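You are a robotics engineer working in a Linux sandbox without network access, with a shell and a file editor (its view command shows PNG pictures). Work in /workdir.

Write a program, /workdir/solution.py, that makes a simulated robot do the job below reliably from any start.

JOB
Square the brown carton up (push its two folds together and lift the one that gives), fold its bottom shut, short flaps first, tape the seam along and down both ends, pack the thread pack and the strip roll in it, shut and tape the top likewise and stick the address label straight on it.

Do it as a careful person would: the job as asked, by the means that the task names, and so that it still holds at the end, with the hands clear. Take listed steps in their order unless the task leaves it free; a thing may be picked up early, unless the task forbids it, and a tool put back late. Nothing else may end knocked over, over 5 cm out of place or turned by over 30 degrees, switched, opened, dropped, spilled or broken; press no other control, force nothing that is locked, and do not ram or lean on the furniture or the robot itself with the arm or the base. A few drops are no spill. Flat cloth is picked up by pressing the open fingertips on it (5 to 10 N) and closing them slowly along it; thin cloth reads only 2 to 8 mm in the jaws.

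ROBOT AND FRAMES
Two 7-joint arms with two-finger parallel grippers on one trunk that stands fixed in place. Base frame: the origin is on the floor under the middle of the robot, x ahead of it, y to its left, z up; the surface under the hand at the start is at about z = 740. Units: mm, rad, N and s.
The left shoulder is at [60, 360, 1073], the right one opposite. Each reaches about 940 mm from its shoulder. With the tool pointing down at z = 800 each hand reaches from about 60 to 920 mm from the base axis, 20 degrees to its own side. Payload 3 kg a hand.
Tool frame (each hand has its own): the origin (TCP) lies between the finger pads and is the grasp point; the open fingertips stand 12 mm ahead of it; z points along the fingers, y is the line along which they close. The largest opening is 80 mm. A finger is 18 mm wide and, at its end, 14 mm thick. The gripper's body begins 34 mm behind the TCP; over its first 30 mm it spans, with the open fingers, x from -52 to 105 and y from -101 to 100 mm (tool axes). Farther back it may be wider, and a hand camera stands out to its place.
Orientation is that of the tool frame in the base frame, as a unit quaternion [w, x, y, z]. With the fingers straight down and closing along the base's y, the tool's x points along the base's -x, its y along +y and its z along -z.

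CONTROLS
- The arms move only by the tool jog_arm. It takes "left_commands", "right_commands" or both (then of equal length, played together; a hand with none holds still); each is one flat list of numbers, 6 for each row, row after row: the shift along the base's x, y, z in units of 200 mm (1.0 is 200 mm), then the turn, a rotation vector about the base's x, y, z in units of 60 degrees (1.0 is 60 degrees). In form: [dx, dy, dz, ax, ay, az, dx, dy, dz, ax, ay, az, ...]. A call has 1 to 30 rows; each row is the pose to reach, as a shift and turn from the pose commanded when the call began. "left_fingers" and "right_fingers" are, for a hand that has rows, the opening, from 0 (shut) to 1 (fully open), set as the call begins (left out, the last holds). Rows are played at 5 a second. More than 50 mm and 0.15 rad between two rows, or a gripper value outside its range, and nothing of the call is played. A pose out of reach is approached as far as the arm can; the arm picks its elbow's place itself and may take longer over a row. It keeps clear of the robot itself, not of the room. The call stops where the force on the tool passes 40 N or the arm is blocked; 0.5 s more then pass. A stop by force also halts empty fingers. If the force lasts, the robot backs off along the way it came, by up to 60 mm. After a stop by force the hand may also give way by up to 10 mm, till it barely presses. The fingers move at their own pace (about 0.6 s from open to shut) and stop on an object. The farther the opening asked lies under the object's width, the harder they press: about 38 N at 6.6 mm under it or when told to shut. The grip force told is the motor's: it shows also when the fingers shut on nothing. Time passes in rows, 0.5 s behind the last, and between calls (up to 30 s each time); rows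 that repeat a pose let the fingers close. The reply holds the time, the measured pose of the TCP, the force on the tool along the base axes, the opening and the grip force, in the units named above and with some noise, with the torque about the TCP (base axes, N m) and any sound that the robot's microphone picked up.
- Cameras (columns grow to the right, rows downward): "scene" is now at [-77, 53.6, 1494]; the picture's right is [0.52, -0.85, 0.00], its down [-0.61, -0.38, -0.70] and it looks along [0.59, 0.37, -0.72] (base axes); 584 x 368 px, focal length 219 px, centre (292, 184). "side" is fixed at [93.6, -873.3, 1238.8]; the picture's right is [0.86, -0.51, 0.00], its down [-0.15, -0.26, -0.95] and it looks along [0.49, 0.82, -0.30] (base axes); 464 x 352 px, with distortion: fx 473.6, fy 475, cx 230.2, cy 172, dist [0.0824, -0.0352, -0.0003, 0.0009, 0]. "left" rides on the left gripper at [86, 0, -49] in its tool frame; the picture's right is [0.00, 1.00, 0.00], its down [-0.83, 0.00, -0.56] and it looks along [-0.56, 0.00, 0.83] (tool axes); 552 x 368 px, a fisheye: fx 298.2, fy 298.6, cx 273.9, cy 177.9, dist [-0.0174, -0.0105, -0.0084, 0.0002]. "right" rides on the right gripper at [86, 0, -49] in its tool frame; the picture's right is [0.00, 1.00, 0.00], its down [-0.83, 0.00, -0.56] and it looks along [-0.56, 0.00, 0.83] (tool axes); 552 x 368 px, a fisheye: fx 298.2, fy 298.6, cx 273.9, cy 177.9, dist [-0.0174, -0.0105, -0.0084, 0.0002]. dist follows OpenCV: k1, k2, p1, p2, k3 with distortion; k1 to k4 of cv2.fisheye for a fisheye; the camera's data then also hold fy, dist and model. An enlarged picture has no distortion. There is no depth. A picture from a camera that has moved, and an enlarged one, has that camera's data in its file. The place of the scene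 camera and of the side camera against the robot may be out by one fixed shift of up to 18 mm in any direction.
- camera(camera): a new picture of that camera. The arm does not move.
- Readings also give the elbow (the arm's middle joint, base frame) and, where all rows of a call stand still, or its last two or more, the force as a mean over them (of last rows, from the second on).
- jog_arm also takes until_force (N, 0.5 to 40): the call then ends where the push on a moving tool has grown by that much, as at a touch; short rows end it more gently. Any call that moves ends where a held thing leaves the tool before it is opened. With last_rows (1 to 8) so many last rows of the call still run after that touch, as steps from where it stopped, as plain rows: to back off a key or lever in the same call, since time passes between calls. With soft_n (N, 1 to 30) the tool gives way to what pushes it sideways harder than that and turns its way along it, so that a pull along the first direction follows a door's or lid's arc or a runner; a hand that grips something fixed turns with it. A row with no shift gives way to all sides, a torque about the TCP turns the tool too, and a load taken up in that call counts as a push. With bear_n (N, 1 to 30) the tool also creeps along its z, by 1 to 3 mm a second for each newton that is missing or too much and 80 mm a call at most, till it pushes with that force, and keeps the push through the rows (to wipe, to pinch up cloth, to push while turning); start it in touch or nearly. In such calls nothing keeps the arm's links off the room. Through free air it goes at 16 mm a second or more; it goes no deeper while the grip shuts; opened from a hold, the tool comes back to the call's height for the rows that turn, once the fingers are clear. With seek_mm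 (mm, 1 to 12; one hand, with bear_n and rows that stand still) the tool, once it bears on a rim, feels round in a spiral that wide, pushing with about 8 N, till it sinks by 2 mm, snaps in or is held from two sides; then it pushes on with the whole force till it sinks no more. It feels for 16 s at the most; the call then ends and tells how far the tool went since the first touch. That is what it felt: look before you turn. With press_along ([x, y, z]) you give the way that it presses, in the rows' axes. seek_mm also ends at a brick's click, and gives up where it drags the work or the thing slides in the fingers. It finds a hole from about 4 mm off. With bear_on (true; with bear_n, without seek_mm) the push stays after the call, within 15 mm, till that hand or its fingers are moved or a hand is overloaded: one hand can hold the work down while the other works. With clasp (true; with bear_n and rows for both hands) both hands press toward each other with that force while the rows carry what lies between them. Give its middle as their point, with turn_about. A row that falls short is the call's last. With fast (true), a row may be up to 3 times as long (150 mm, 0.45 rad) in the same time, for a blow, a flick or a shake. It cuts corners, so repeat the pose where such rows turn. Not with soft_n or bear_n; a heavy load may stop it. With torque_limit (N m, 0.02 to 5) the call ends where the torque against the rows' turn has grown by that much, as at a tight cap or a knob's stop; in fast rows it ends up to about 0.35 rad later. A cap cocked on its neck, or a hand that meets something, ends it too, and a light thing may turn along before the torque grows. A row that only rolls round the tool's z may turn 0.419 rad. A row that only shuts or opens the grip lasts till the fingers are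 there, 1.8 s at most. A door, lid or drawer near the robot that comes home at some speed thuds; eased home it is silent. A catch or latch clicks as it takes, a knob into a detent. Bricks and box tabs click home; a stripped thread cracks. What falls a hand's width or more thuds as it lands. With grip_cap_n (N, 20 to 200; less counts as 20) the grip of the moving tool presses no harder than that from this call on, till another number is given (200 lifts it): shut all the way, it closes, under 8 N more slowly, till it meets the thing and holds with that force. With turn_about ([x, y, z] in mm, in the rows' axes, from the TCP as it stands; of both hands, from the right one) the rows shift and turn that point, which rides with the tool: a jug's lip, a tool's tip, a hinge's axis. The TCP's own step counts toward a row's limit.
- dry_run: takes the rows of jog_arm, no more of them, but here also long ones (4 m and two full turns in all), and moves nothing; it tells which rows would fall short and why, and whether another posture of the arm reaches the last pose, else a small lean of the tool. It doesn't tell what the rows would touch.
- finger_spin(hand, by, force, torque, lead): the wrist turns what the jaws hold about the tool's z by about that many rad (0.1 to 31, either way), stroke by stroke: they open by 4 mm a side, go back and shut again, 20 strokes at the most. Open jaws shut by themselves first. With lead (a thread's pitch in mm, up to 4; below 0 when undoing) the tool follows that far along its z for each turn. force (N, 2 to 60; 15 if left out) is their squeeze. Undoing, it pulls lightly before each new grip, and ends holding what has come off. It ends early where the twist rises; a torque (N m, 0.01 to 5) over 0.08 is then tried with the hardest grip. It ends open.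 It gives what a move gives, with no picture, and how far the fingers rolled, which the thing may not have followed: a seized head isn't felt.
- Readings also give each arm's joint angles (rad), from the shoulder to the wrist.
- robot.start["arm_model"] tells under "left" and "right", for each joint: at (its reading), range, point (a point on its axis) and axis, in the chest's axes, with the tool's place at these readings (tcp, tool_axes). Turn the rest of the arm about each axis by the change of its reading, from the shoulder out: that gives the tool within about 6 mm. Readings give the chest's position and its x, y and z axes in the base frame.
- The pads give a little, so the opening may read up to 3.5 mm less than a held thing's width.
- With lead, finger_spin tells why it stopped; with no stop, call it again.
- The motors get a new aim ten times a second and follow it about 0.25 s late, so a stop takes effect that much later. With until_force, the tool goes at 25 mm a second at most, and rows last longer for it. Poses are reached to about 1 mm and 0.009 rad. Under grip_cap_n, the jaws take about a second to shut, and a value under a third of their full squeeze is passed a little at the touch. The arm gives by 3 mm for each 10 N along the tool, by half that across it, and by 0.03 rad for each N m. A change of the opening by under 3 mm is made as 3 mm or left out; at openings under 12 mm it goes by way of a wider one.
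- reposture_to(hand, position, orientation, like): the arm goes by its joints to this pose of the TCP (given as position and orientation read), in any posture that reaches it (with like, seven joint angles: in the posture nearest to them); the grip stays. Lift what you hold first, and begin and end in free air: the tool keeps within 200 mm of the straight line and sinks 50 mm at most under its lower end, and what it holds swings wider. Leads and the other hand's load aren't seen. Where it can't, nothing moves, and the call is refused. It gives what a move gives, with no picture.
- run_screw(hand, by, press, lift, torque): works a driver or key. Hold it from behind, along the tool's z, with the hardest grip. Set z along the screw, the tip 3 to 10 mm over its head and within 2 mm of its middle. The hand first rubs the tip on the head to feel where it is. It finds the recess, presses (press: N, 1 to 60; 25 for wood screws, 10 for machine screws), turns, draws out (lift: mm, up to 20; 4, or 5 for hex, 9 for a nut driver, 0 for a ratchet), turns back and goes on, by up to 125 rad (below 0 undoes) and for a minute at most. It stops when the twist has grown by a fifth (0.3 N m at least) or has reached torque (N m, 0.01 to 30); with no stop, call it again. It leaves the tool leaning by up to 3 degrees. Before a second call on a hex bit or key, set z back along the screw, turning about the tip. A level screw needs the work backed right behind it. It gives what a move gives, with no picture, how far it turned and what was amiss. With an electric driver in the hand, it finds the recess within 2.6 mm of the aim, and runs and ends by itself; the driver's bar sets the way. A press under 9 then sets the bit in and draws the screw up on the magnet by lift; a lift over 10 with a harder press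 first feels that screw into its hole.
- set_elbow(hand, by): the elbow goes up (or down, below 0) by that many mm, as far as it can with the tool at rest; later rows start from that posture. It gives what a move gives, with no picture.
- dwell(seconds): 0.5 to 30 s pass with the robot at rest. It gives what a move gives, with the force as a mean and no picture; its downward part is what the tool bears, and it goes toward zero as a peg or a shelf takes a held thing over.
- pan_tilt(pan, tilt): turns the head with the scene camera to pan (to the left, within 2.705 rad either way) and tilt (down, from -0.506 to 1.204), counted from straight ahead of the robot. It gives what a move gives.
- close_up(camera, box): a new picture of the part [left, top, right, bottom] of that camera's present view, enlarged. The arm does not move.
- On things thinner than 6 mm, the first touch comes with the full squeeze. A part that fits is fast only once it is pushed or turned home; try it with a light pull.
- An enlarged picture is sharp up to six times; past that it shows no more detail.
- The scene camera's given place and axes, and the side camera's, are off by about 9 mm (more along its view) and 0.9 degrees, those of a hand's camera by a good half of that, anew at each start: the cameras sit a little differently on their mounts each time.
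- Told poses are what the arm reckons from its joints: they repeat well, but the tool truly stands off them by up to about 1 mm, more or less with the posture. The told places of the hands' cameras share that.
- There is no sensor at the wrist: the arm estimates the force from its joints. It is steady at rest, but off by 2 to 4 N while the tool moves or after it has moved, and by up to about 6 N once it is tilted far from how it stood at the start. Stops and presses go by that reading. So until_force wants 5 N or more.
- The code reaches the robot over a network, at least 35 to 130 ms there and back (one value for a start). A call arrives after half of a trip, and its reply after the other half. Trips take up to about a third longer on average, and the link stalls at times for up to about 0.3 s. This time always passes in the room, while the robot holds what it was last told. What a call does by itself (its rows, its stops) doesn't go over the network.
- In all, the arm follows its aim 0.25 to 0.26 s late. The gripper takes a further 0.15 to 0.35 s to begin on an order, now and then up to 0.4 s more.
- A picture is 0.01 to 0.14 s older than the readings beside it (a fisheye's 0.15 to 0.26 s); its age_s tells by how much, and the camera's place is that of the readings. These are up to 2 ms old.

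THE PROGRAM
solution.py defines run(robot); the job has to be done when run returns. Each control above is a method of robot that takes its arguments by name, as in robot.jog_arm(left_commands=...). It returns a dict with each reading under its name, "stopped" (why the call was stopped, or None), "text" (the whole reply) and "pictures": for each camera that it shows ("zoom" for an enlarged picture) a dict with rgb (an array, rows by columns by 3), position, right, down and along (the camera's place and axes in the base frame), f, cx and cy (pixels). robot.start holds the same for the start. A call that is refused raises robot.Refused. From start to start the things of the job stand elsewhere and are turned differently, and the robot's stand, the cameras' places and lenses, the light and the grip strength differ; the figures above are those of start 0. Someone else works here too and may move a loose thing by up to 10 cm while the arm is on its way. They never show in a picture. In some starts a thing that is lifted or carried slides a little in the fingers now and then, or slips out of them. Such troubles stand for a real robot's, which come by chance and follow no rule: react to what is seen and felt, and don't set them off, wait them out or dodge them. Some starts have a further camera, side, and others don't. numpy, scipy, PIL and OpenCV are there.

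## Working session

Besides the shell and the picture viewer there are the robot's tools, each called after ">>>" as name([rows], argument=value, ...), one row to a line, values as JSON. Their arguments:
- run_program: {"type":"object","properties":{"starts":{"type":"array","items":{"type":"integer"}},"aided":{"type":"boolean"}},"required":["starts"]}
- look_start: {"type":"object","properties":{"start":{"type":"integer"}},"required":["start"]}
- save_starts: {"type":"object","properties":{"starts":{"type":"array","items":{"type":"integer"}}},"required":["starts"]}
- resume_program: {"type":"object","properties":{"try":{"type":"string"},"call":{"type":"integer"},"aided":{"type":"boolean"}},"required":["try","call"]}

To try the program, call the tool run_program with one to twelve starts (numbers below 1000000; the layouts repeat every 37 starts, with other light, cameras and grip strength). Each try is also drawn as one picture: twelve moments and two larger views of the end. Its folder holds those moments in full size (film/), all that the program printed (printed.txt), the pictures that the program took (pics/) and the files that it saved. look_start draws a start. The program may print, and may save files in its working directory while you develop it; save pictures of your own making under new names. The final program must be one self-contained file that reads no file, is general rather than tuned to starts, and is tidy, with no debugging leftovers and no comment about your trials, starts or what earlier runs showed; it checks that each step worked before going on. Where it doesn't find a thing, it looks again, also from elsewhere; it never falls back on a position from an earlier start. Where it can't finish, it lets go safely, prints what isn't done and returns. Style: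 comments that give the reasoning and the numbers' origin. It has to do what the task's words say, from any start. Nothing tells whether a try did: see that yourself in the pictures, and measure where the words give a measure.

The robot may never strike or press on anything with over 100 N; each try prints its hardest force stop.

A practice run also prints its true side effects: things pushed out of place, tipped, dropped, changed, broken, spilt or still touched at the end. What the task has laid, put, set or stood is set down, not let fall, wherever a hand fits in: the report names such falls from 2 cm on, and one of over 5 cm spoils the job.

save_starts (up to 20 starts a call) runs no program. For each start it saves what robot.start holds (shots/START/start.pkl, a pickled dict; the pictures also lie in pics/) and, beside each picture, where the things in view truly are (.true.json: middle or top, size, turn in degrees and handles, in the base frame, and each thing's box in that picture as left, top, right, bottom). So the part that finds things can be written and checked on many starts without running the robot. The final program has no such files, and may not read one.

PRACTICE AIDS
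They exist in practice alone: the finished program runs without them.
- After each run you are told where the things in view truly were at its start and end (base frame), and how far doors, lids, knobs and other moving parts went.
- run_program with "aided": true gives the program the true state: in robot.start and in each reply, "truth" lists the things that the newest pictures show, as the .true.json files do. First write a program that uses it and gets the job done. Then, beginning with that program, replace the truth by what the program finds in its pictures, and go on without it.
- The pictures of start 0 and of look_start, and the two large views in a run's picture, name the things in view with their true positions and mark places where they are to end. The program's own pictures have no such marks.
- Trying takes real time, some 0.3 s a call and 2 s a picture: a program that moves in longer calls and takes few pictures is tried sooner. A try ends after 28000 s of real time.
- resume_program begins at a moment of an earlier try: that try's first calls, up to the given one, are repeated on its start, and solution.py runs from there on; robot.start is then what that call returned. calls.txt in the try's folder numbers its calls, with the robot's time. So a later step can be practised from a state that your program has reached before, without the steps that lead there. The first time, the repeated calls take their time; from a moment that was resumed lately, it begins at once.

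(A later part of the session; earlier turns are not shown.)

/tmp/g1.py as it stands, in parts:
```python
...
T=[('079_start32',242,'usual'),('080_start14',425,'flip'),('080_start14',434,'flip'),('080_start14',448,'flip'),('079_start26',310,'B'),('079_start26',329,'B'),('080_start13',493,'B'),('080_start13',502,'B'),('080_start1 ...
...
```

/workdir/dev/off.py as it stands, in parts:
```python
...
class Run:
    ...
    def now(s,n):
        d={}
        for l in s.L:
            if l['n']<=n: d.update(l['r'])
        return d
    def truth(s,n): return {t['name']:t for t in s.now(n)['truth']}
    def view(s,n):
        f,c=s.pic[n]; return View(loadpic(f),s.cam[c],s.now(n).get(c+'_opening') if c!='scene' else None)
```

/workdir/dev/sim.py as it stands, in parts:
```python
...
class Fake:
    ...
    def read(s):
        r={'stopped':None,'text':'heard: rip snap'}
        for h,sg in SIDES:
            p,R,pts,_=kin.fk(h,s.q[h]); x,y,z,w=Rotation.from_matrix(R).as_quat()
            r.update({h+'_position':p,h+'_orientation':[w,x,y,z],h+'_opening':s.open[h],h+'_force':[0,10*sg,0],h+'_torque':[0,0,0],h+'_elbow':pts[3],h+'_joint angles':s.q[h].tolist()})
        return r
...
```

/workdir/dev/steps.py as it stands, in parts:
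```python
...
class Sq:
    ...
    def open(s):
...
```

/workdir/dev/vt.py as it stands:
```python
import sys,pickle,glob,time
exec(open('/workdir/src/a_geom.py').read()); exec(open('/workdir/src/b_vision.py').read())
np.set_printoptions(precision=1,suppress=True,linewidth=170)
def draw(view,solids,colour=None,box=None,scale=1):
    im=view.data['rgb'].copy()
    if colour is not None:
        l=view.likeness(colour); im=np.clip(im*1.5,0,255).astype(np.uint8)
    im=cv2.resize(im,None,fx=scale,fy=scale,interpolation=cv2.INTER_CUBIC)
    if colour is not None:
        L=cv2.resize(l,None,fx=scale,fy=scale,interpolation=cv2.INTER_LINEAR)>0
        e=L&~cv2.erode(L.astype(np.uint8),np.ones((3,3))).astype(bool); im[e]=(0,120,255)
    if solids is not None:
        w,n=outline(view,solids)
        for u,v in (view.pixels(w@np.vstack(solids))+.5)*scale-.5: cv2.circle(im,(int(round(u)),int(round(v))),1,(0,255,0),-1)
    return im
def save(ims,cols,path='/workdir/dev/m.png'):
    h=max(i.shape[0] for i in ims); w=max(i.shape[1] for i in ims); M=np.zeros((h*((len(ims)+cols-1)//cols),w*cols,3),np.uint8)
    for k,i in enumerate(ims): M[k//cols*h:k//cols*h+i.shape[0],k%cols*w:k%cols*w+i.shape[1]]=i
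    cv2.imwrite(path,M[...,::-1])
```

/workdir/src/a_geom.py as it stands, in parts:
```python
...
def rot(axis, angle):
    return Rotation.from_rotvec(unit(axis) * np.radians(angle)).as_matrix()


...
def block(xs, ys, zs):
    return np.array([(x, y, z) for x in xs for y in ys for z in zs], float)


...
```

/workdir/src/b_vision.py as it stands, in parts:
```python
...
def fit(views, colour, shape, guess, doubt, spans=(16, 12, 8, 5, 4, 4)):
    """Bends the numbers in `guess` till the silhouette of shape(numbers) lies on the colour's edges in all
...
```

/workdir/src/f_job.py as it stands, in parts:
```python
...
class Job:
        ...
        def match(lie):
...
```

View /workdir/dev/m.png

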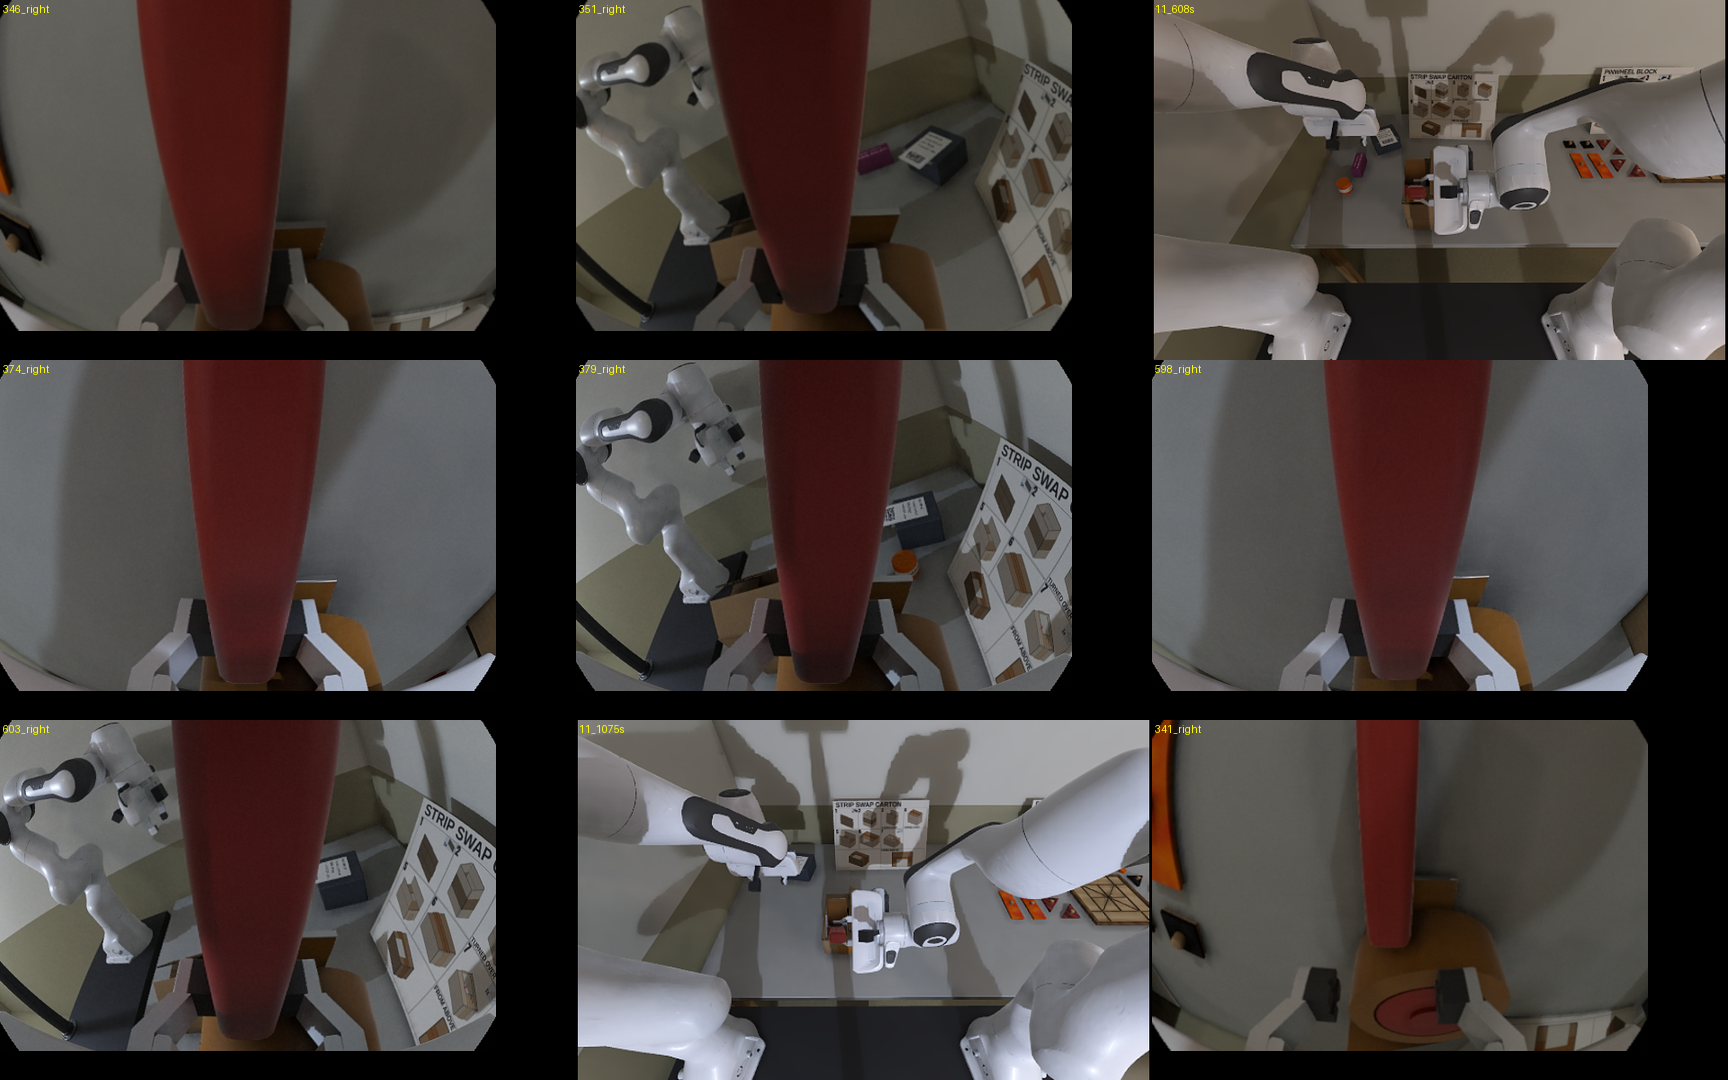

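```bash
cd /workdir; cat > /tmp/a.py <<'E'
import json,sys,glob,re,numpy as np
from scipy.spatial.transform import Rotation as R
np.set_printoptions(precision=1,suppress=True,linewidth=200)
first=True
for d in sorted(glob.glob('runs/090_*')):
    L={}
    for l in open(d+'/log.jsonl'):
        j=json.loads(l); L[j['n']]=j
    P=open(d+'/printed.txt').read().splitlines()
    for i,l in enumerate(P):
        m=re.match(r'\s+#(\d+) seat (\S+) (\S+)',l)
        if m:
            n=int(m[1]); r=L[n]['r']; g=[t for t in r.get('truth',[]) if t['name']=='red tape gun']
            rr=L[n-1]['r']
            w,x,y,z=rr['right_orientation']; M=R.from_quat([x,y,z,w]).as_matrix(); p=np.array(rr['right_position'])
            if g and first: print(g[0]); first=False
            o=''
            if g:
                g=g[0]; c=M.T@(np.array(g['centre'])-p); h=M.T@(np.array(g['handles'][0][:3])-p)
                o='c %s h %s sw %.1f'%(c,h,np.degrees(np.arctan2((c-h)[2],-(c-h)[0])))
            nxt=[q for q in P[i:i+12] if 'roll (112.0, -3,' in q]
            print(d[9:],n,m[2],m[3],'%.2f'%(float(m[2])/float(m[3])),o,'grip',rr['right_grip_force'],nxt[0].split('||')[0].split()[-1] if nxt else '')
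E
python3 /tmp/a.py; for s in 14 20; do python3 - <<E
import json
for l in open('runs/090_start$s/log.jsonl'):
    j=json.loads(l)
    h=[x for x in j['r']['text'].splitlines() if x.startswith('heard')]
    if h: print($s,j['n'],h)
E
done
```

```text
{'name': 'red tape gun', 'centre': [523.0, -324.0, 794.0], 'size': [307.0, 125.0, 58.0], 'yaw': -14.0, 'tilt': 0, 'foot_top_z': [764.0, 823.0], 'handles': [[428.0, -319.0, 793.0]]}
start13 282 181.225 137.925 1.31 c [-36.7  17.    1. ] h [56.9 -0.2  1.6] sw -0.4 grip 39.3 3
start13 287 176.75 136.15 1.30 c [-37.8  17.3   1.3] h [55.4 -0.2  1.2] sw 0.1 grip 39.6 3
start13 493 181.475 138.2 1.31 c [-37.7  16.9   1.3] h [55.9 -0.3  1.1] sw 0.1 grip 39.1 3
start13 498 177.175 135.95 1.30 c [-38.4  17.1   0.4] h [55.1 -0.4  0.6] sw -0.1 grip 39.1 3
start14 301 164.7 124.325 1.32 c [-36.9  16.6   2.4] h [56.6  0.3  0.1] sw 1.4 grip 22.3 0
start14 306 173.9 121.025 1.44 c [-38.8  17.8  13.2] h [54.3 -0.1  1.3] sw 7.3 grip 21.4 0
start18 263 173.4 130.875 1.32 c [-38.6  17.5   1.4] h [54.7  0.1  0.9] sw 0.3 grip 24.0 3
start18 268 175.65 135.4 1.30 c [-38.8  17.4   2.3] h [54.4 -0.3 -0.2] sw 1.5 grip 24.7 3
start18 505 170.875 129.15 1.32 c [-38.2  17.    1.5] h [55.1 -0.4  1.7] sw -0.1 grip 23.7 3
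start18 510 172.725 133.2 1.30 c [-38.8  16.9   2.3] h [54.8 -0.1  0.5] sw 1.1 grip 24.2 3
start2 256 190.225 143.525 1.33 c [-37.1  16.8   0.4] h [56.5 -0.5  0.4] sw 0.0 grip 32.1 3
start2 261 185.675 141.325 1.31 c [-37.8  17.5   1. ] h [55.6  0.2  0.3] sw 0.4 grip 32.0 3
start2 525 188.375 141.925 1.33 c [-37.5  17.2   0.9] h [56.2 -0.3  0.8] sw 0.1 grip 32.4 3
start2 530 184.325 139.825 1.32 c [-37.7  17.1   1.5] h [56.8 -0.2  1.1] sw 0.2 grip 31.1 3
start20 328 152.725 116.275 1.31 c [-38.8  17.8   0.8] h [55.3 -0.1  0.8] sw 0.0 grip 25.9 3
start20 333 149.65 113.95 1.31 c [-37.   16.9   2.2] h [56.1 -0.8  1.4] sw 0.5 grip 26.0 3
start20 542 178.15 127.9 1.39 c [-38.6  17.7   5.2] h [54.3  0.7 -2.7] sw 4.9 grip 26.0 0
start20 547 173.875 123.775 1.40 c [-37.1  16.8   6.3] h [55.2 -0.5 -1.7] sw 4.9 grip 26.0 0
start21 307 177.325 134.95 1.31 c [-37.9  17.4   0.6] h [55.1  0.3  1.7] sw -0.7 grip 38.4 3
start21 312 173.925 132.775 1.31 c [-38.6  17.4   0.6] h [54.9  0.6  1.4] sw -0.5 grip 37.9 3
start21 518 178.825 135.9 1.32 c [-38.3  17.2   1. ] h [54.6  0.3  0.8] sw 0.1 grip 38.1 3
start21 523 174.8 132.55 1.32 c [-38.6  17.4   0.9] h [55.   0.3  0.7] sw 0.1 grip 38.3 3
start22 260 151.6 116.1 1.31 c [-39.7  17.7   0.9] h [54.2  0.4  1.7] sw -0.5 grip 43.9 3
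start22 265 147.0 114.6 1.28 c [-40.2  18.2   0.9] h [53.   0.4  0.7] sw 0.1 grip 43.9 3
start22 471 152.075 117.0 1.30 c [-39.3  17.8   0.8] h [54.6  0.4  0.8] sw 0.0 grip 43.9 3
start22 476 147.8 115.125 1.28 c [-39.9  18.2   1.3] h [53.6  1.   1.3] sw -0.0 grip 43.8 3
start25 303 198.75 150.0 1.32 c [-37.6  17.8   0.3] h [55.2 -0.2  0.5] sw -0.1 grip 39.8 3
start25 308 194.025 149.175 1.30 c [-37.6  17.5   1.2] h [55.9  0.2  0.9] sw 0.2 grip 40.6 3
start25 576 197.025 149.15 1.32 c [-37.5  16.9   0.9] h [56.4  0.4  1.4] sw -0.3 grip 39.9 3
start25 581 192.175 147.7 1.30 c [-37.9  17.2   0.8] h [55.6 -0.3  1. ] sw -0.1 grip 39.5 3
start26 323 170.875 129.675 1.32 c [-36.2  17.8   0.9] h [57.4  0.2  1. ] sw -0.0 grip 42.6 
start26 364 173.075 130.9 1.32 c [-35.2  17.1   1.2] h [58.5 -0.1  0.8] sw 0.3 grip 42.9 
start26 385 171.8 131.75 1.30 c [-36.1  17.1   1.6] h [57.2  0.2  2. ] sw -0.2 grip 42.4 3
start26 389 169.275 130.725 1.29 c [-36.7  17.    1. ] h [56.9 -0.1  1. ] sw 0.1 grip 41.6 3
start26 600 172.575 130.625 1.32 c [-37.6  17.6   1.1] h [56.   0.3  1. ] sw 0.1 grip 41.8 3
start26 605 169.925 131.25 1.29 c [-37.5  17.4   1. ] h [55.7 -0.3  1.3] sw -0.2 grip 42.0 3
start27 297 162.4 123.2 1.32 c [-36.5  17.    0.7] h [56.9 -0.8  1.9] sw -0.7 grip 42.5 3
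start27 302 159.1 121.75 1.31 c [-36.8  16.5   0.9] h [56.8 -0.2  0.9] sw -0.0 grip 42.9 3
start27 508 163.075 123.475 1.32 c [-36.4  17.2   1.2] h [56.9 -0.6  1.2] sw -0.0 grip 42.8 3
start27 513 159.975 121.525 1.32 c [-37.5  16.7   1.8] h [56.1  0.1  1. ] sw 0.5 grip 42.5 3
start29 298 187.9 144.9 1.30 c [-37.9  17.2   1.6] h [55.5  0.1  0.9] sw 0.4 grip 43.0 3
start29 303 184.475 144.525 1.28 c [-37.6  17.    0.7] h [55.9 -0.2  0.7] sw -0.0 grip 43.4 3
start29 509 189.625 146.525 1.29 c [-37.5  17.2   1. ] h [55.5  0.4  1.2] sw -0.1 grip 43.4 3
start29 514 186.325 145.45 1.28 c [-37.9  17.2   1.1] h [55.6 -0.2  0.9] sw 0.1 grip 42.8 3
start32 259 149.975 114.2 1.31 c [-39.7  17.6   1.5] h [53.8  0.2  1. ] sw 0.3 grip 34.1 3
start32 264 146.95 114.325 1.29 c [-38.4  17.5   1.6] h [54.8 -0.2  1.6] sw -0.0 grip 33.8 3
start32 485 150.1 114.375 1.31 c [-40.1  17.6   1.5] h [53.4  0.   1.1] sw 0.2 grip 33.7 
start32 509 150.25 114.7 1.31 c [-39.4  17.4   0.9] h [53.8  0.   1.2] sw -0.2 grip 33.7 3
start32 514 147.275 114.7 1.28 c [-39.3  17.2   0.9] h [54.2 -0.1  1.9] sw -0.6 grip 34.0 3
20 339 ['heard: rip']
20 343 ['heard: rip']
20 344 ['heard: rip']
20 346 ['heard: rip']
20 350 ['heard: rip']
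20 351 ['heard: rip, rip']
20 352 ['heard: rip, rip']
20 353 ['heard: rip, rip']
20 354 ['heard: rip']
20 361 ['heard: rip']
20 363 ['heard: rip']
20 364 ['heard: rip']
20 366 ['heard: snap']
```

```bash
cd /workdir; cat src/a_geom.py src/b_vision.py src/e_plan.py; cat dev/off.py dev/ex.py; sed -n 668,682p src/f_job.py
```

```text
import cv2
import numpy as np
from scipy.spatial.transform import Rotation

# Lengths are in mm and angles in degrees throughout, except for joint angles (rad).
TABLE = 740.0
X, Y, Z = np.eye(3)
LEFT, RIGHT = "left", "right"
SIDES = ((LEFT, 1), (RIGHT, -1))


class Trouble(Exception):
    """A step that did not work."""


# ---------------------------------------------------------------- geometry

def vec(*values):
    return np.array(values, float)


def unit(v):
    return np.asarray(v, float) / np.linalg.norm(v)


def sin(angle):
    return np.sin(np.radians(angle))


def cos(angle):
    return np.cos(np.radians(angle))


def wrap(angle, period=360):
    return (angle + period / 2) % period - period / 2


def rot(axis, angle):
    return Rotation.from_rotvec(unit(axis) * np.radians(angle)).as_matrix()


def down(yaw=0):
    """Fingers straight down; at yaw 0 they close along y and the camera is on the robot's side."""
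    return rot(Z, yaw) @ np.diag([-1.0, 1.0, -1.0])


def placed(points, place):
    """Points given in a thing's own axes, for the thing at place = (x, y, yaw)."""
    c, s = cos(place[2]), sin(place[2])
    return np.asarray(points, float) @ vec([c, s, 0], [-s, c, 0], [0, 0, 1]) + vec(place[0], place[1], 0)


def block(xs, ys, zs):
    return np.array([(x, y, z) for x in xs for y in ys for z in zs], float)


def drum(x, y, radius, zs):
    return np.array([(x + radius * cos(a), y + radius * sin(a), z) for a in range(0, 360, 15) for z in zs])


# ---------------------------------------------------------------- seeing

class Camera:
    """What is learnt about one camera: the table's tint in it, and the error of its mount."""

    def __init__(self):
        self.tint = None
        self.mount = np.zeros(6)    # shift (mm) and turn (degrees) in the camera's own axes


class View:
    """A picture, with its colours counted from the grey of the table, which takes out the cast."""

    def __init__(self, picture, camera, opening=None):
        self.data, self.camera = picture, camera
        self.position = vec(*picture["position"])
        self.axes = np.column_stack([picture[k] for k in ("right", "down", "along")])
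        rgb = cv2.GaussianBlur(picture["rgb"].astype(np.float32), (0, 0), 0.8) + 4    # 4 calms black
        red, green, blue = np.log(rgb).transpose(2, 0, 1)
        rows, columns = np.indices(red.shape)
        self.usable = np.ones(red.shape, np.float32)
        if opening is not None:     # a hand's picture has black corners, and its fingers from row 245 on
            aside = np.abs(columns - picture["cx"])
            self.usable[(rows > 245) & ((aside > 1.1 * opening) | (rows > 320))] = 0
            self.usable[np.hypot(aside, rows - picture["cy"]) > 290] = 0
        colours = np.dstack([red - green, blue - green, np.log(rgb.mean(2))])
        top = self.from_above(np.dstack([colours, self.usable]), grid((340, 900), (-450, 450), 8), TABLE)
        table = top[top[..., 3] > 0.99][:, :3]
        if camera.tint is None:
            camera.tint = np.median(table[:, :2], axis=0)
        grey = table[np.abs(table[:, :2] - camera.tint).max(1) < 0.12, 2]
        level = np.median(grey if len(grey) > 50 else colours[..., 2])
        self.red, self.blue, self.light = (colours - (*camera.tint, level)).astype(np.float32).transpose(2, 0, 1)

    def seen_from(self, points):
        """Points in the camera's axes."""
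        mount = self.camera.mount
        return ((points - self.position) @ self.axes - mount[:3]) @ Rotation.from_rotvec(
            np.radians(mount[3:])).as_matrix()

    def pixels(self, points):
        x, y, z = np.moveaxis(self.seen_from(points), -1, 0)
        d = self.data
        if d.get("model") == "fisheye":
            r = np.hypot(x, y) + 1e-9
            t = np.minimum(np.arctan2(r, z), 1.3)
            scale = t * np.polyval([*d["dist"][::-1], 1], t * t) / r
        else:
            scale = 1 / np.maximum(z, 1)
        return np.stack([d["cx"] + d["f"] * x * scale, d["cy"] + d.get("fy", d["f"]) * y * scale], -1)

    def from_above(self, image, cells, height):
        """The image as it lies on a level plane; zero where the camera doesn't see."""
        return sample(image, self.pixels(np.dstack([cells, np.full(cells.shape[:2], height)])))

    def likeness(self, colour):
        """From -1 (not that colour) to 1; 0 where the picture can't tell."""
        return np.clip(np.min(colour(self), axis=0), -1, 1) * self.usable


def grid(xs, ys, pitch):
    return np.dstack(np.meshgrid(np.arange(*xs, pitch), np.arange(*ys, pitch), indexing="ij")).astype(float)


def sample(image, pixels):
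    pixels = np.clip(pixels, -9, 9999).astype(np.float32)
    return cv2.remap(image.astype(np.float32), pixels[..., 0], pixels[..., 1], cv2.INTER_LINEAR)


# Each limit lies about half way between the thing's (red, blue) and what surrounds it: table (0, 0),
# card (0.2, -0.3), the gun's red (0.95, -0.1), its tape (0.37, -0.65), pack (0.7, 0.55), roll (0.7, -1.5).
def brown(v):
    return (v.red - 0.10) / 0.05, (v.red - v.blue - 0.27) / 0.1, (0.55 - v.red) / 0.05


def card(v):
    """Brown, or the pale brown (0.09, -0.1) of an upright face that catches the light."""
    return ((v.red - 0.05) / 0.04, (v.red - v.blue - np.interp(v.light, (-0.6, -0.25), (0.27, 0.14))) / 0.1,
            (0.55 - v.red) / 0.05)


def red(v):
    return (v.red + 0.35 * v.blue - 0.50) / 0.1, (0.25 - v.blue) / 0.1, (v.blue + 0.7) / 0.1


def red_or_tape(v):
    return (v.red - v.blue - 0.72) / 0.1, (v.blue + 1.0) / 0.1


def purple(v):
    return (v.red - 0.30) / 0.1, (v.blue - 0.22) / 0.1


def orange(v):
    return (v.red - 0.42) / 0.1, (-0.65 - v.blue) / 0.1


def white(v):
    """The label against its feeder (0.35 and -0.9 in light), with the print wiped out."""
    return (cv2.morphologyEx(v.light, cv2.MORPH_CLOSE, np.ones((5, 5))) + 0.2) / 0.15,


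def paper(v):
    """The label against the carton too."""
    return *white(v), (0.09 - v.red) / 0.04


def search(view, colour, solids, around, reach, yaws, plate=None):
    """Slides the thing's silhouette over a top view: the place that is most its colour inside and least
    so in a rim around. Gives that place and a mark that is 1 for a perfect match. A `plate` on one side
    of the thing hides it from that side."""
    pitch = 3
    height = np.mean([s[:, 2].mean() for s in solids])
    half = int(2 * np.abs(np.vstack(solids)[:, :2]).max() / pitch) + 12
    pad = reach + half * pitch
    cells = grid(*[(c - p, c + p) for c, p in zip(around[:2], np.broadcast_to(pad, 2))], pitch)
    top = view.from_above(view.likeness(colour), cells, height)
    eye, best = view.position, (None, -np.inf)
    for yaw in yaws:
        inside = np.zeros((2 * half + 1,) * 2, np.uint8)
        for solid in solids if plate is None else (*solids, plate):
            rays = placed(solid, (*around[:2], yaw)) - eye
            flat = (eye + rays * (height - eye[2]) / rays[:, 2:])[:, :2] - around[:2]
            if solid is not plate or np.linalg.det(rays[:3]) < 0:
                cv2.fillConvexPoly(inside, cv2.convexHull(np.rint(flat[:, ::-1] / pitch + half).astype(np.int32)),
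                                   int(solid is not plate))
        rim = cv2.dilate(inside, np.ones((9, 9))) - inside
        marks = cv2.matchTemplate(top, np.float32(inside / inside.sum() - rim / rim.sum()) / 2, cv2.TM_CCORR)
        i, j = np.unravel_index(marks.argmax(), marks.shape)
        if marks[i, j] > best[1]:
            best = vec(*cells[i + half, j + half], yaw), marks[i, j]
    return best


def outline(view, solids):
    """Points on the silhouette of several convex solids, as weights on their stacked corners, with the
    silhouette's outward direction in the picture."""
    corners = np.vstack(solids)
    local = view.seen_from(corners)
    flat = local[:, :2] / np.maximum(local[:, 2:], 1)
    hulls, first = [], 0
    for solid in solids:
        hulls.append(first + cv2.convexHull(np.float32(flat[first:first + len(solid)] * 1000),
                                            returnPoints=False)[:, 0])
        first += len(solid)
    start, end = np.concatenate(hulls), np.concatenate([np.roll(h, -1) for h in hulls])
    count = np.ceil(np.linalg.norm(flat[end] - flat[start], axis=1) * view.data["f"] / 4).astype(int).clip(1, 80)
    share = np.concatenate([(np.arange(n) + 0.5) / n for n in count])[:, None]
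    start, end = np.repeat(start, count), np.repeat(end, count)
    weights = np.eye(len(corners))[start] * (1 - share) + np.eye(len(corners))[end] * share

    def outward(along):
        return along[:, ::-1] * (1, -1) / (np.linalg.norm(along, axis=1, keepdims=True) + 1e-12)

    points = weights @ local
    beyond = points[:, :2] / np.maximum(points[:, 2:], 1) + outward(flat[end] - flat[start]) * 3 / view.data["f"]
    free = points[:, 2] > 20
    for hull in hulls:
        normals = outward(flat[np.roll(hull, -1)] - flat[hull])
        free &= (beyond @ normals.T - (flat[hull] * normals).sum(1)).max(1) > 0
    points = weights @ corners
    normals = outward(view.pixels(points + 0.01 * (corners[end] - corners[start])) - view.pixels(points))
    free &= sample(view.usable, view.pixels(points)[None])[0] > 0.99
    return weights[free], normals[free]


def fit(views, colour, shape, guess, doubt, spans=(16, 12, 8, 5, 4, 4)):
    """Bends the numbers in `guess` till the silhouette of shape(numbers) lies on the colour's edges in all
    views; `doubt` is how far each may be off. Gives them and the share of the outline that matches."""
    maps = [view.likeness(colour) for view in views]
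    numbers, doubt, share = np.array(guess, float), np.array(doubt, float), 0.0
    for span in spans:
        solids, edges, total = shape(numbers), [], 0
        offsets = np.arange(-span, span + 0.1, 0.25)
        for view, likeness in zip(views, maps):
            weights, normals = outline(view, solids)
            if len(weights):
                pixels = view.pixels(weights @ np.vstack(solids))
                # Summed up from inside to outside, the likeness peaks on the edge.
                sums = sample(likeness, pixels[:, None] + normals[:, None] * offsets[:, None]).cumsum(1)
                found = (sums.max(1) - sums[:, 0] > 3) & (sums.max(1) - sums[:, -1] > 3)
                target = (pixels * normals).sum(1) + offsets[sums.argmax(1)] + 0.125
                edges.append((view, weights[found], normals[found], target[found]))
                total += len(weights)

        def misses(values):
            corners = np.vstack(shape(values))
            return np.concatenate([(v.pixels(w @ corners) * n).sum(1) - t for v, w, n, t in edges] or [[]])

        for _ in range(3):
            miss = misses(numbers)
            slopes = np.column_stack([(misses(numbers + 0.01 * e) - miss) / 0.01 for e in np.eye(len(numbers))])
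            # Neighbouring points err alike, so each counts a tenth; far-off ones count less still.
            trust = 0.1 / (1 + (miss / (span / 4)) ** 2)
            numbers = numbers - np.linalg.solve(slopes.T * trust @ slopes + np.diag(doubt ** -2),
                                                slopes.T * trust @ miss + (numbers - guess) / doubt ** 2)
        share = (np.abs(misses(numbers)) < 2).sum() / max(total, 30)
    return numbers, share


def rigid(solids):
    return lambda place: [placed(s, place) for s in solids]


# ---------------------------------------------------------------- room on the table

PITCH = 4
CELLS = grid((200, 1000), (-520, 700), PITCH)


def footprint(solids, places):
    mask = np.zeros(CELLS.shape[:2], np.uint8)
    for place in places:
        for solid in solids:
            corners = np.rint((placed(solid, place)[:, :2] - CELLS[0, 0]) / PITCH).astype(np.int32)
            cv2.fillConvexPoly(mask, cv2.convexHull(corners[:, ::-1].copy()), 1)
    return mask > 0


def distance(mask):
    return PITCH * cv2.distanceTransform(np.uint8(~mask), cv2.DIST_L2, 5).clip(0, 1000)


def along(route):
    return [a + (b - a) * k for a, b in zip(route, route[1:]) for k in np.linspace(0, 1, 12)]


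def drag_route(start, goal, obstacles):
    """Slide first, round a corner that keeps the flat carton clear of the obstacles, then turn."""
    room, unturned = distance(obstacles), vec(*goal[:2], start[2])

    def merit(corner):
        gaps = [min(room[footprint(FLAT.solids, [p])].min(), 30) for p in along([start, corner, unturned])]
        return np.mean(gaps) + 3 * min(gaps) - (np.linalg.norm(corner - start) + np.linalg.norm(unturned - corner)) / 100

    corners = [start + (unturned - start) * (a, b, 0) for a, b in ((0.5, 0.5), (0.6, 0.1), (1, 0), (0.1, 0.6), (0, 1))]
    return [start, max(corners, key=merit), unturned, goal]


def hand_solids(opening):
    """Seen from above at yaw 0: the open fingers, and the body with its camera."""
    return ([block((-9, 9), (side * opening / 2, side * (opening / 2 + 20)), (0,)) for side in (1, -1)],
            [block((-31, 31), (-101, 101), (0,)), block((-105, 52), (-20, 20), (0,))])

import glob,json,os
exec(open('/workdir/dev/vt.py').read())
for f in('c_things','d_arms','e_plan'): exec(open(f'/workdir/src/{f}.py').read())
def loadpic(f):
    p=json.load(open(f+'.json')); p['rgb']=cv2.imread(f+'.png')[...,::-1].copy(); return p
class Run:
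    def __init__(s,r):
        s.dir=glob.glob(f'/workdir/runs/{r}*')[0]; s.L=[json.loads(l) for l in open(s.dir+'/log.jsonl')]
        pics=sorted(f[:-4] for f in glob.glob(s.dir+'/pics/*.png') if not os.path.basename(f).startswith('000'))
        cams=[l for l in s.L if l['name']=='camera']; s.pic={l['n']:(f,l['args']['camera']) for l,f in zip(cams,pics[-len(cams):])}
        s.cam={c:Camera() for c in('scene','left','right')}
        st=sorted(glob.glob(s.dir+'/state_*.pkl') or glob.glob('/workdir/runs/07[79]_'+s.dir.split('_')[-1]+'/state_*.pkl'),key=lambda f:int(f.split('_')[-1][:-4]))[-1]
        for c,(t,m) in pickle.load(open(st,'rb'))[1]['cams'].items(): s.cam[c].tint,s.cam[c].mount=t,m
    def now(s,n):
        d={}
        for l in s.L:
            if l['n']<=n: d.update(l['r'])
        return d
    def truth(s,n): return {t['name']:t for t in s.now(n)['truth']}
    def view(s,n):
        f,c=s.pic[n]; return View(loadpic(f),s.cam[c],s.now(n).get(c+'_opening') if c!='scene' else None)
# ex.py RUN STEP < body : build an experiment; body defines exp(job, arms)
import sys,glob,os
os.system('python3 /workdir/dev/mk.py 12 %s %s'%(sys.argv[1],sys.argv[2]))
s=open('/workdir/solution.py').read()
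s=s.replace("    for i, (what, step) in enumerate(job.steps()):\n        if i < first","    if CALL: A = pickle.load(open(RESUME.rsplit('/', 1)[0] + '/aims.pkl', 'rb')); job.arms.aim = A[max(n for n in A if n <= CALL)]; DEV['n'] = CALL\n    return exp(job, job.arms)\n    for i, (what, step) in enumerate(job.steps()):\n        if i < first")
s+='''
CALL='''+(sys.argv[3] if len(sys.argv)>3 else '0')+'''
def tr(job,*a):
    job.arms.call("camera",camera="scene"); dbg(job,*a,*["%s%s F%s"%(h[0],job.arms.pose(h)[0],job.arms.force(h)) for h in BOTH])
'''+sys.stdin.read()
open('/workdir/solution.py','w').write(s); compile(s,'s','exec')
        arms.go(RIGHT, shut[RIGHT], at=self.carton, step=3, hold=1)
        fold(LEFT)
        arms.move(shut, at=self.carton, step=3, hold=25)
        self.leave_flaps(ON_BOTTOM)

    # ------------------------------------------------------------ taping

    def hold_shut(self, top, x):
        """The left hand, open across the seam, presses both long flaps down with about 15 N."""
        self.arms.hover(LEFT, placed(vec(x, 0, top + 120), self.carton), self.carton[2])
        self.arms.go(LEFT, (vec(x, 0, top + 65), None), at=self.carton, fingers=70)
        self.arms.go(LEFT, (vec(x, 0, top + 5), None), at=self.carton, step=5, hold=1)
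        dbg(self, "hold", self.arms.force(LEFT))

    def stand_off(self, top):
```

```bash
cd /workdir; cat > /tmp/b.py <<'E'
exec(open('/workdir/dev/off.py').read())
import re
np.set_printoptions(precision=1,suppress=True,linewidth=200)
H=block((-17,114),(-11,11),(-13,13))
for d in sorted(glob.glob('runs/090_*')):
    R=Run(d[5:])
    for l in open(d+'/printed.txt'):
        m=re.match(r'\s+#(\d+) seat (\S+) (\S+)',l)
        if not m: continue
        n=int(m[1]); v=R.view(n); rr=R.now(n); g=R.truth(n)['red tape gun']
        w,x,y,z=rr['right_orientation']; M=Rotation.from_quat([x,y,z,w]).as_matrix(); p=np.array(rr['right_position'])
        c=M.T@(np.array(g['centre'])-p); h=M.T@(np.array(g['handles'][0][:3])-p)
        sw=np.degrees(np.arctan2((c-h)[2],-(c-h)[0])); z0=c[2]+(h[2]-c[2])*(-c[0])/(h[0]-c[0])
        def shape(k): return [p+(H@(rot(Y,k[0])@rot(Z,k[3])).T+(0,k[1],k[2]))@M.T]
        k,sh=fit([v],red,shape,(0,0,0,0),(10,5,10,5),(40,24,12,6,4,4))
        print(d[9:],n,'true sw %.1f z0 %.1f'%(sw,z0),'fit',k,'%.2f'%sh)
E
python3 /tmp/b.py
```

```text
start13 282 true sw -0.4 z0 1.3 fit [ 1.4 -0.9  3.   0.2] 1.00
start13 287 true sw 0.1 z0 1.2 fit [ 0.2 -0.3  2.8  0.3] 1.00
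start13 493 true sw 0.1 z0 1.2 fit [ 1.2 -0.9  2.5  0.2] 1.00
start13 498 true sw -0.1 z0 0.5 fit [ 0.1 -0.6  2.6  0.1] 1.00
start14 301 true sw 1.4 z0 1.5 fit [ 3.5 -2.4  4.6  0.4] 0.93
start14 306 true sw 7.3 z0 8.2 fit [ 8.4 -1.5 11.1 -0.1] 0.78
start18 263 true sw 0.3 z0 1.2 fit [1.6 0.1 4.8 0.4] 1.00
start18 268 true sw 1.5 z0 1.2 fit [-0.1 -0.3  2.1  0.6] 0.86
start18 505 true sw -0.1 z0 1.6 fit [ 1.5 -0.2  5.2  0.4] 1.00
start18 510 true sw 1.1 z0 1.6 fit [-0.4 -0.3  2.6  0.5] 0.88Traceback (most recent call last):
  File "/tmp/b.py", line 10, in <module>
    n=int(m[1]); v=R.view(n); rr=R.now(n); g=R.truth(n)['red tape gun']
                   ~~~~~~^^^
  File "<string>", line 21, in view
KeyError: 256
```

```bash
cd /workdir; sed -i "s#R=Run(d\[5:\])#R=Run(d[5:]+'/')#" /tmp/b.py; sed -i "s#glob.glob(f'/workdir/runs/{r}\*')\[0\]#(glob.glob(f'/workdir/runs/{r}') or glob.glob(f'/workdir/runs/{r}*'))[0]#" dev/off.py; python3 /tmp/b.py | tail -42
```

```text
start18 268 true sw 1.5 z0 1.2 fit [-0.1 -0.3  2.1  0.6] 0.86
start18 505 true sw -0.1 z0 1.6 fit [ 1.5 -0.2  5.2  0.4] 1.00
start18 510 true sw 1.1 z0 1.6 fit [-0.4 -0.3  2.6  0.5] 0.88
start2 256 true sw 0.0 z0 0.4 fit [1.5 0.5 2.1 0.4] 1.00
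start2 261 true sw 0.4 z0 0.7 fit [1.  1.6 2.7 0.2] 1.00
start2 525 true sw 0.1 z0 0.9 fit [1.5 0.7 2.3 0.3] 1.00
start2 530 true sw 0.2 z0 1.3 fit [1.1 1.1 3.3 0.3] 1.00
start20 328 true sw 0.0 z0 0.8 fit [1.  2.2 2.  0.1] 1.00
start20 333 true sw 0.5 z0 1.9 fit [0.7 1.6 3.1 0.4] 1.00
start20 542 true sw 4.9 z0 2.0 fit [6.  2.2 3.  0.2] 1.00
start20 547 true sw 4.9 z0 3.1 fit [6.2 1.9 4.8 0.3] 1.00
start21 307 true sw -0.7 z0 1.0 fit [0.8 0.9 2.8 0.2] 1.00
start21 312 true sw -0.5 z0 0.9 fit [0.7 0.7 3.7 0.2] 1.00
start21 518 true sw 0.1 z0 0.9 fit [1.1 0.9 2.5 0.2] 1.00
start21 523 true sw 0.1 z0 0.8 fit [1.  0.7 3.4 0.2] 1.00
start22 260 true sw -0.5 z0 1.2 fit [0.3 0.3 4.  0.2] 1.00
start22 265 true sw 0.1 z0 0.8 fit [-1.  -0.2  3.2  0.6] 0.97
start22 471 true sw 0.0 z0 0.8 fit [0.1 0.4 3.5 0.3] 1.00
start22 476 true sw -0.0 z0 1.3 fit [-1.1 -0.2  3.3  0.6] 1.00
start25 303 true sw -0.1 z0 0.4 fit [2.1 1.6 2.2 0.5] 1.00
start25 308 true sw 0.2 z0 1.1 fit [1.  1.2 1.8 0.6] 0.96
start25 576 true sw -0.3 z0 1.1 fit [1.9 1.6 2.4 0.5] 1.00
start25 581 true sw -0.1 z0 0.9 fit [0.8 1.6 2.  0.4] 1.00
start26 323 true sw -0.0 z0 1.0 fit [1.8 1.8 4.1 0.3] 0.97
start26 364 true sw 0.3 z0 1.0 fit [1.8 2.1 3.8 0.3] 0.88
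start26 385 true sw -0.2 z0 1.8 fit [0.7 1.5 2.5 0.5] 0.93
start26 389 true sw 0.1 z0 1.0 fit [0.2 1.8 2.6 0.5] 0.97
start26 600 true sw 0.1 z0 1.1 fit [1.9 1.7 3.6 0.4] 0.95
start26 605 true sw -0.2 z0 1.1 fit [0.1 2.1 2.3 0.5] 0.97
start27 297 true sw -0.7 z0 1.2 fit [1.4 1.9 3.5 0.6] 1.00
start27 302 true sw -0.0 z0 0.9 fit [0.3 2.  3.  0.6] 1.00
start27 508 true sw -0.0 z0 1.2 fit [1.6 2.  3.5 0.5] 1.00
start27 513 true sw 0.5 z0 1.5 fit [0.8 2.3 3.8 0.4] 1.00
start29 298 true sw 0.4 z0 1.3 fit [ 0.6 -0.8  3.3  0.1] 1.00
start29 303 true sw -0.0 z0 0.7 fit [-0.7 -1.2  2.3  0.1] 1.00
start29 509 true sw -0.1 z0 1.1 fit [ 0.5 -0.7  2.4 -0.1] 1.00
start29 514 true sw 0.1 z0 1.0 fit [-0.8 -1.   1.9  0. ] 1.00
start32 259 true sw 0.3 z0 1.3 fit [1.  0.3 6.9 0.3] 1.00
start32 264 true sw -0.0 z0 1.6 fit [-1.   0.3  5.7  0.4] 0.98
start32 485 true sw 0.2 z0 1.4 fit [1.  0.4 6.9 0.3] 1.00
start32 509 true sw -0.2 z0 1.0 fit [0.4 0.5 6.  0.4] 0.95
start32 514 true sw -0.6 z0 1.3 fit [-1.3  0.2  5.1  0.5] 1.00
```

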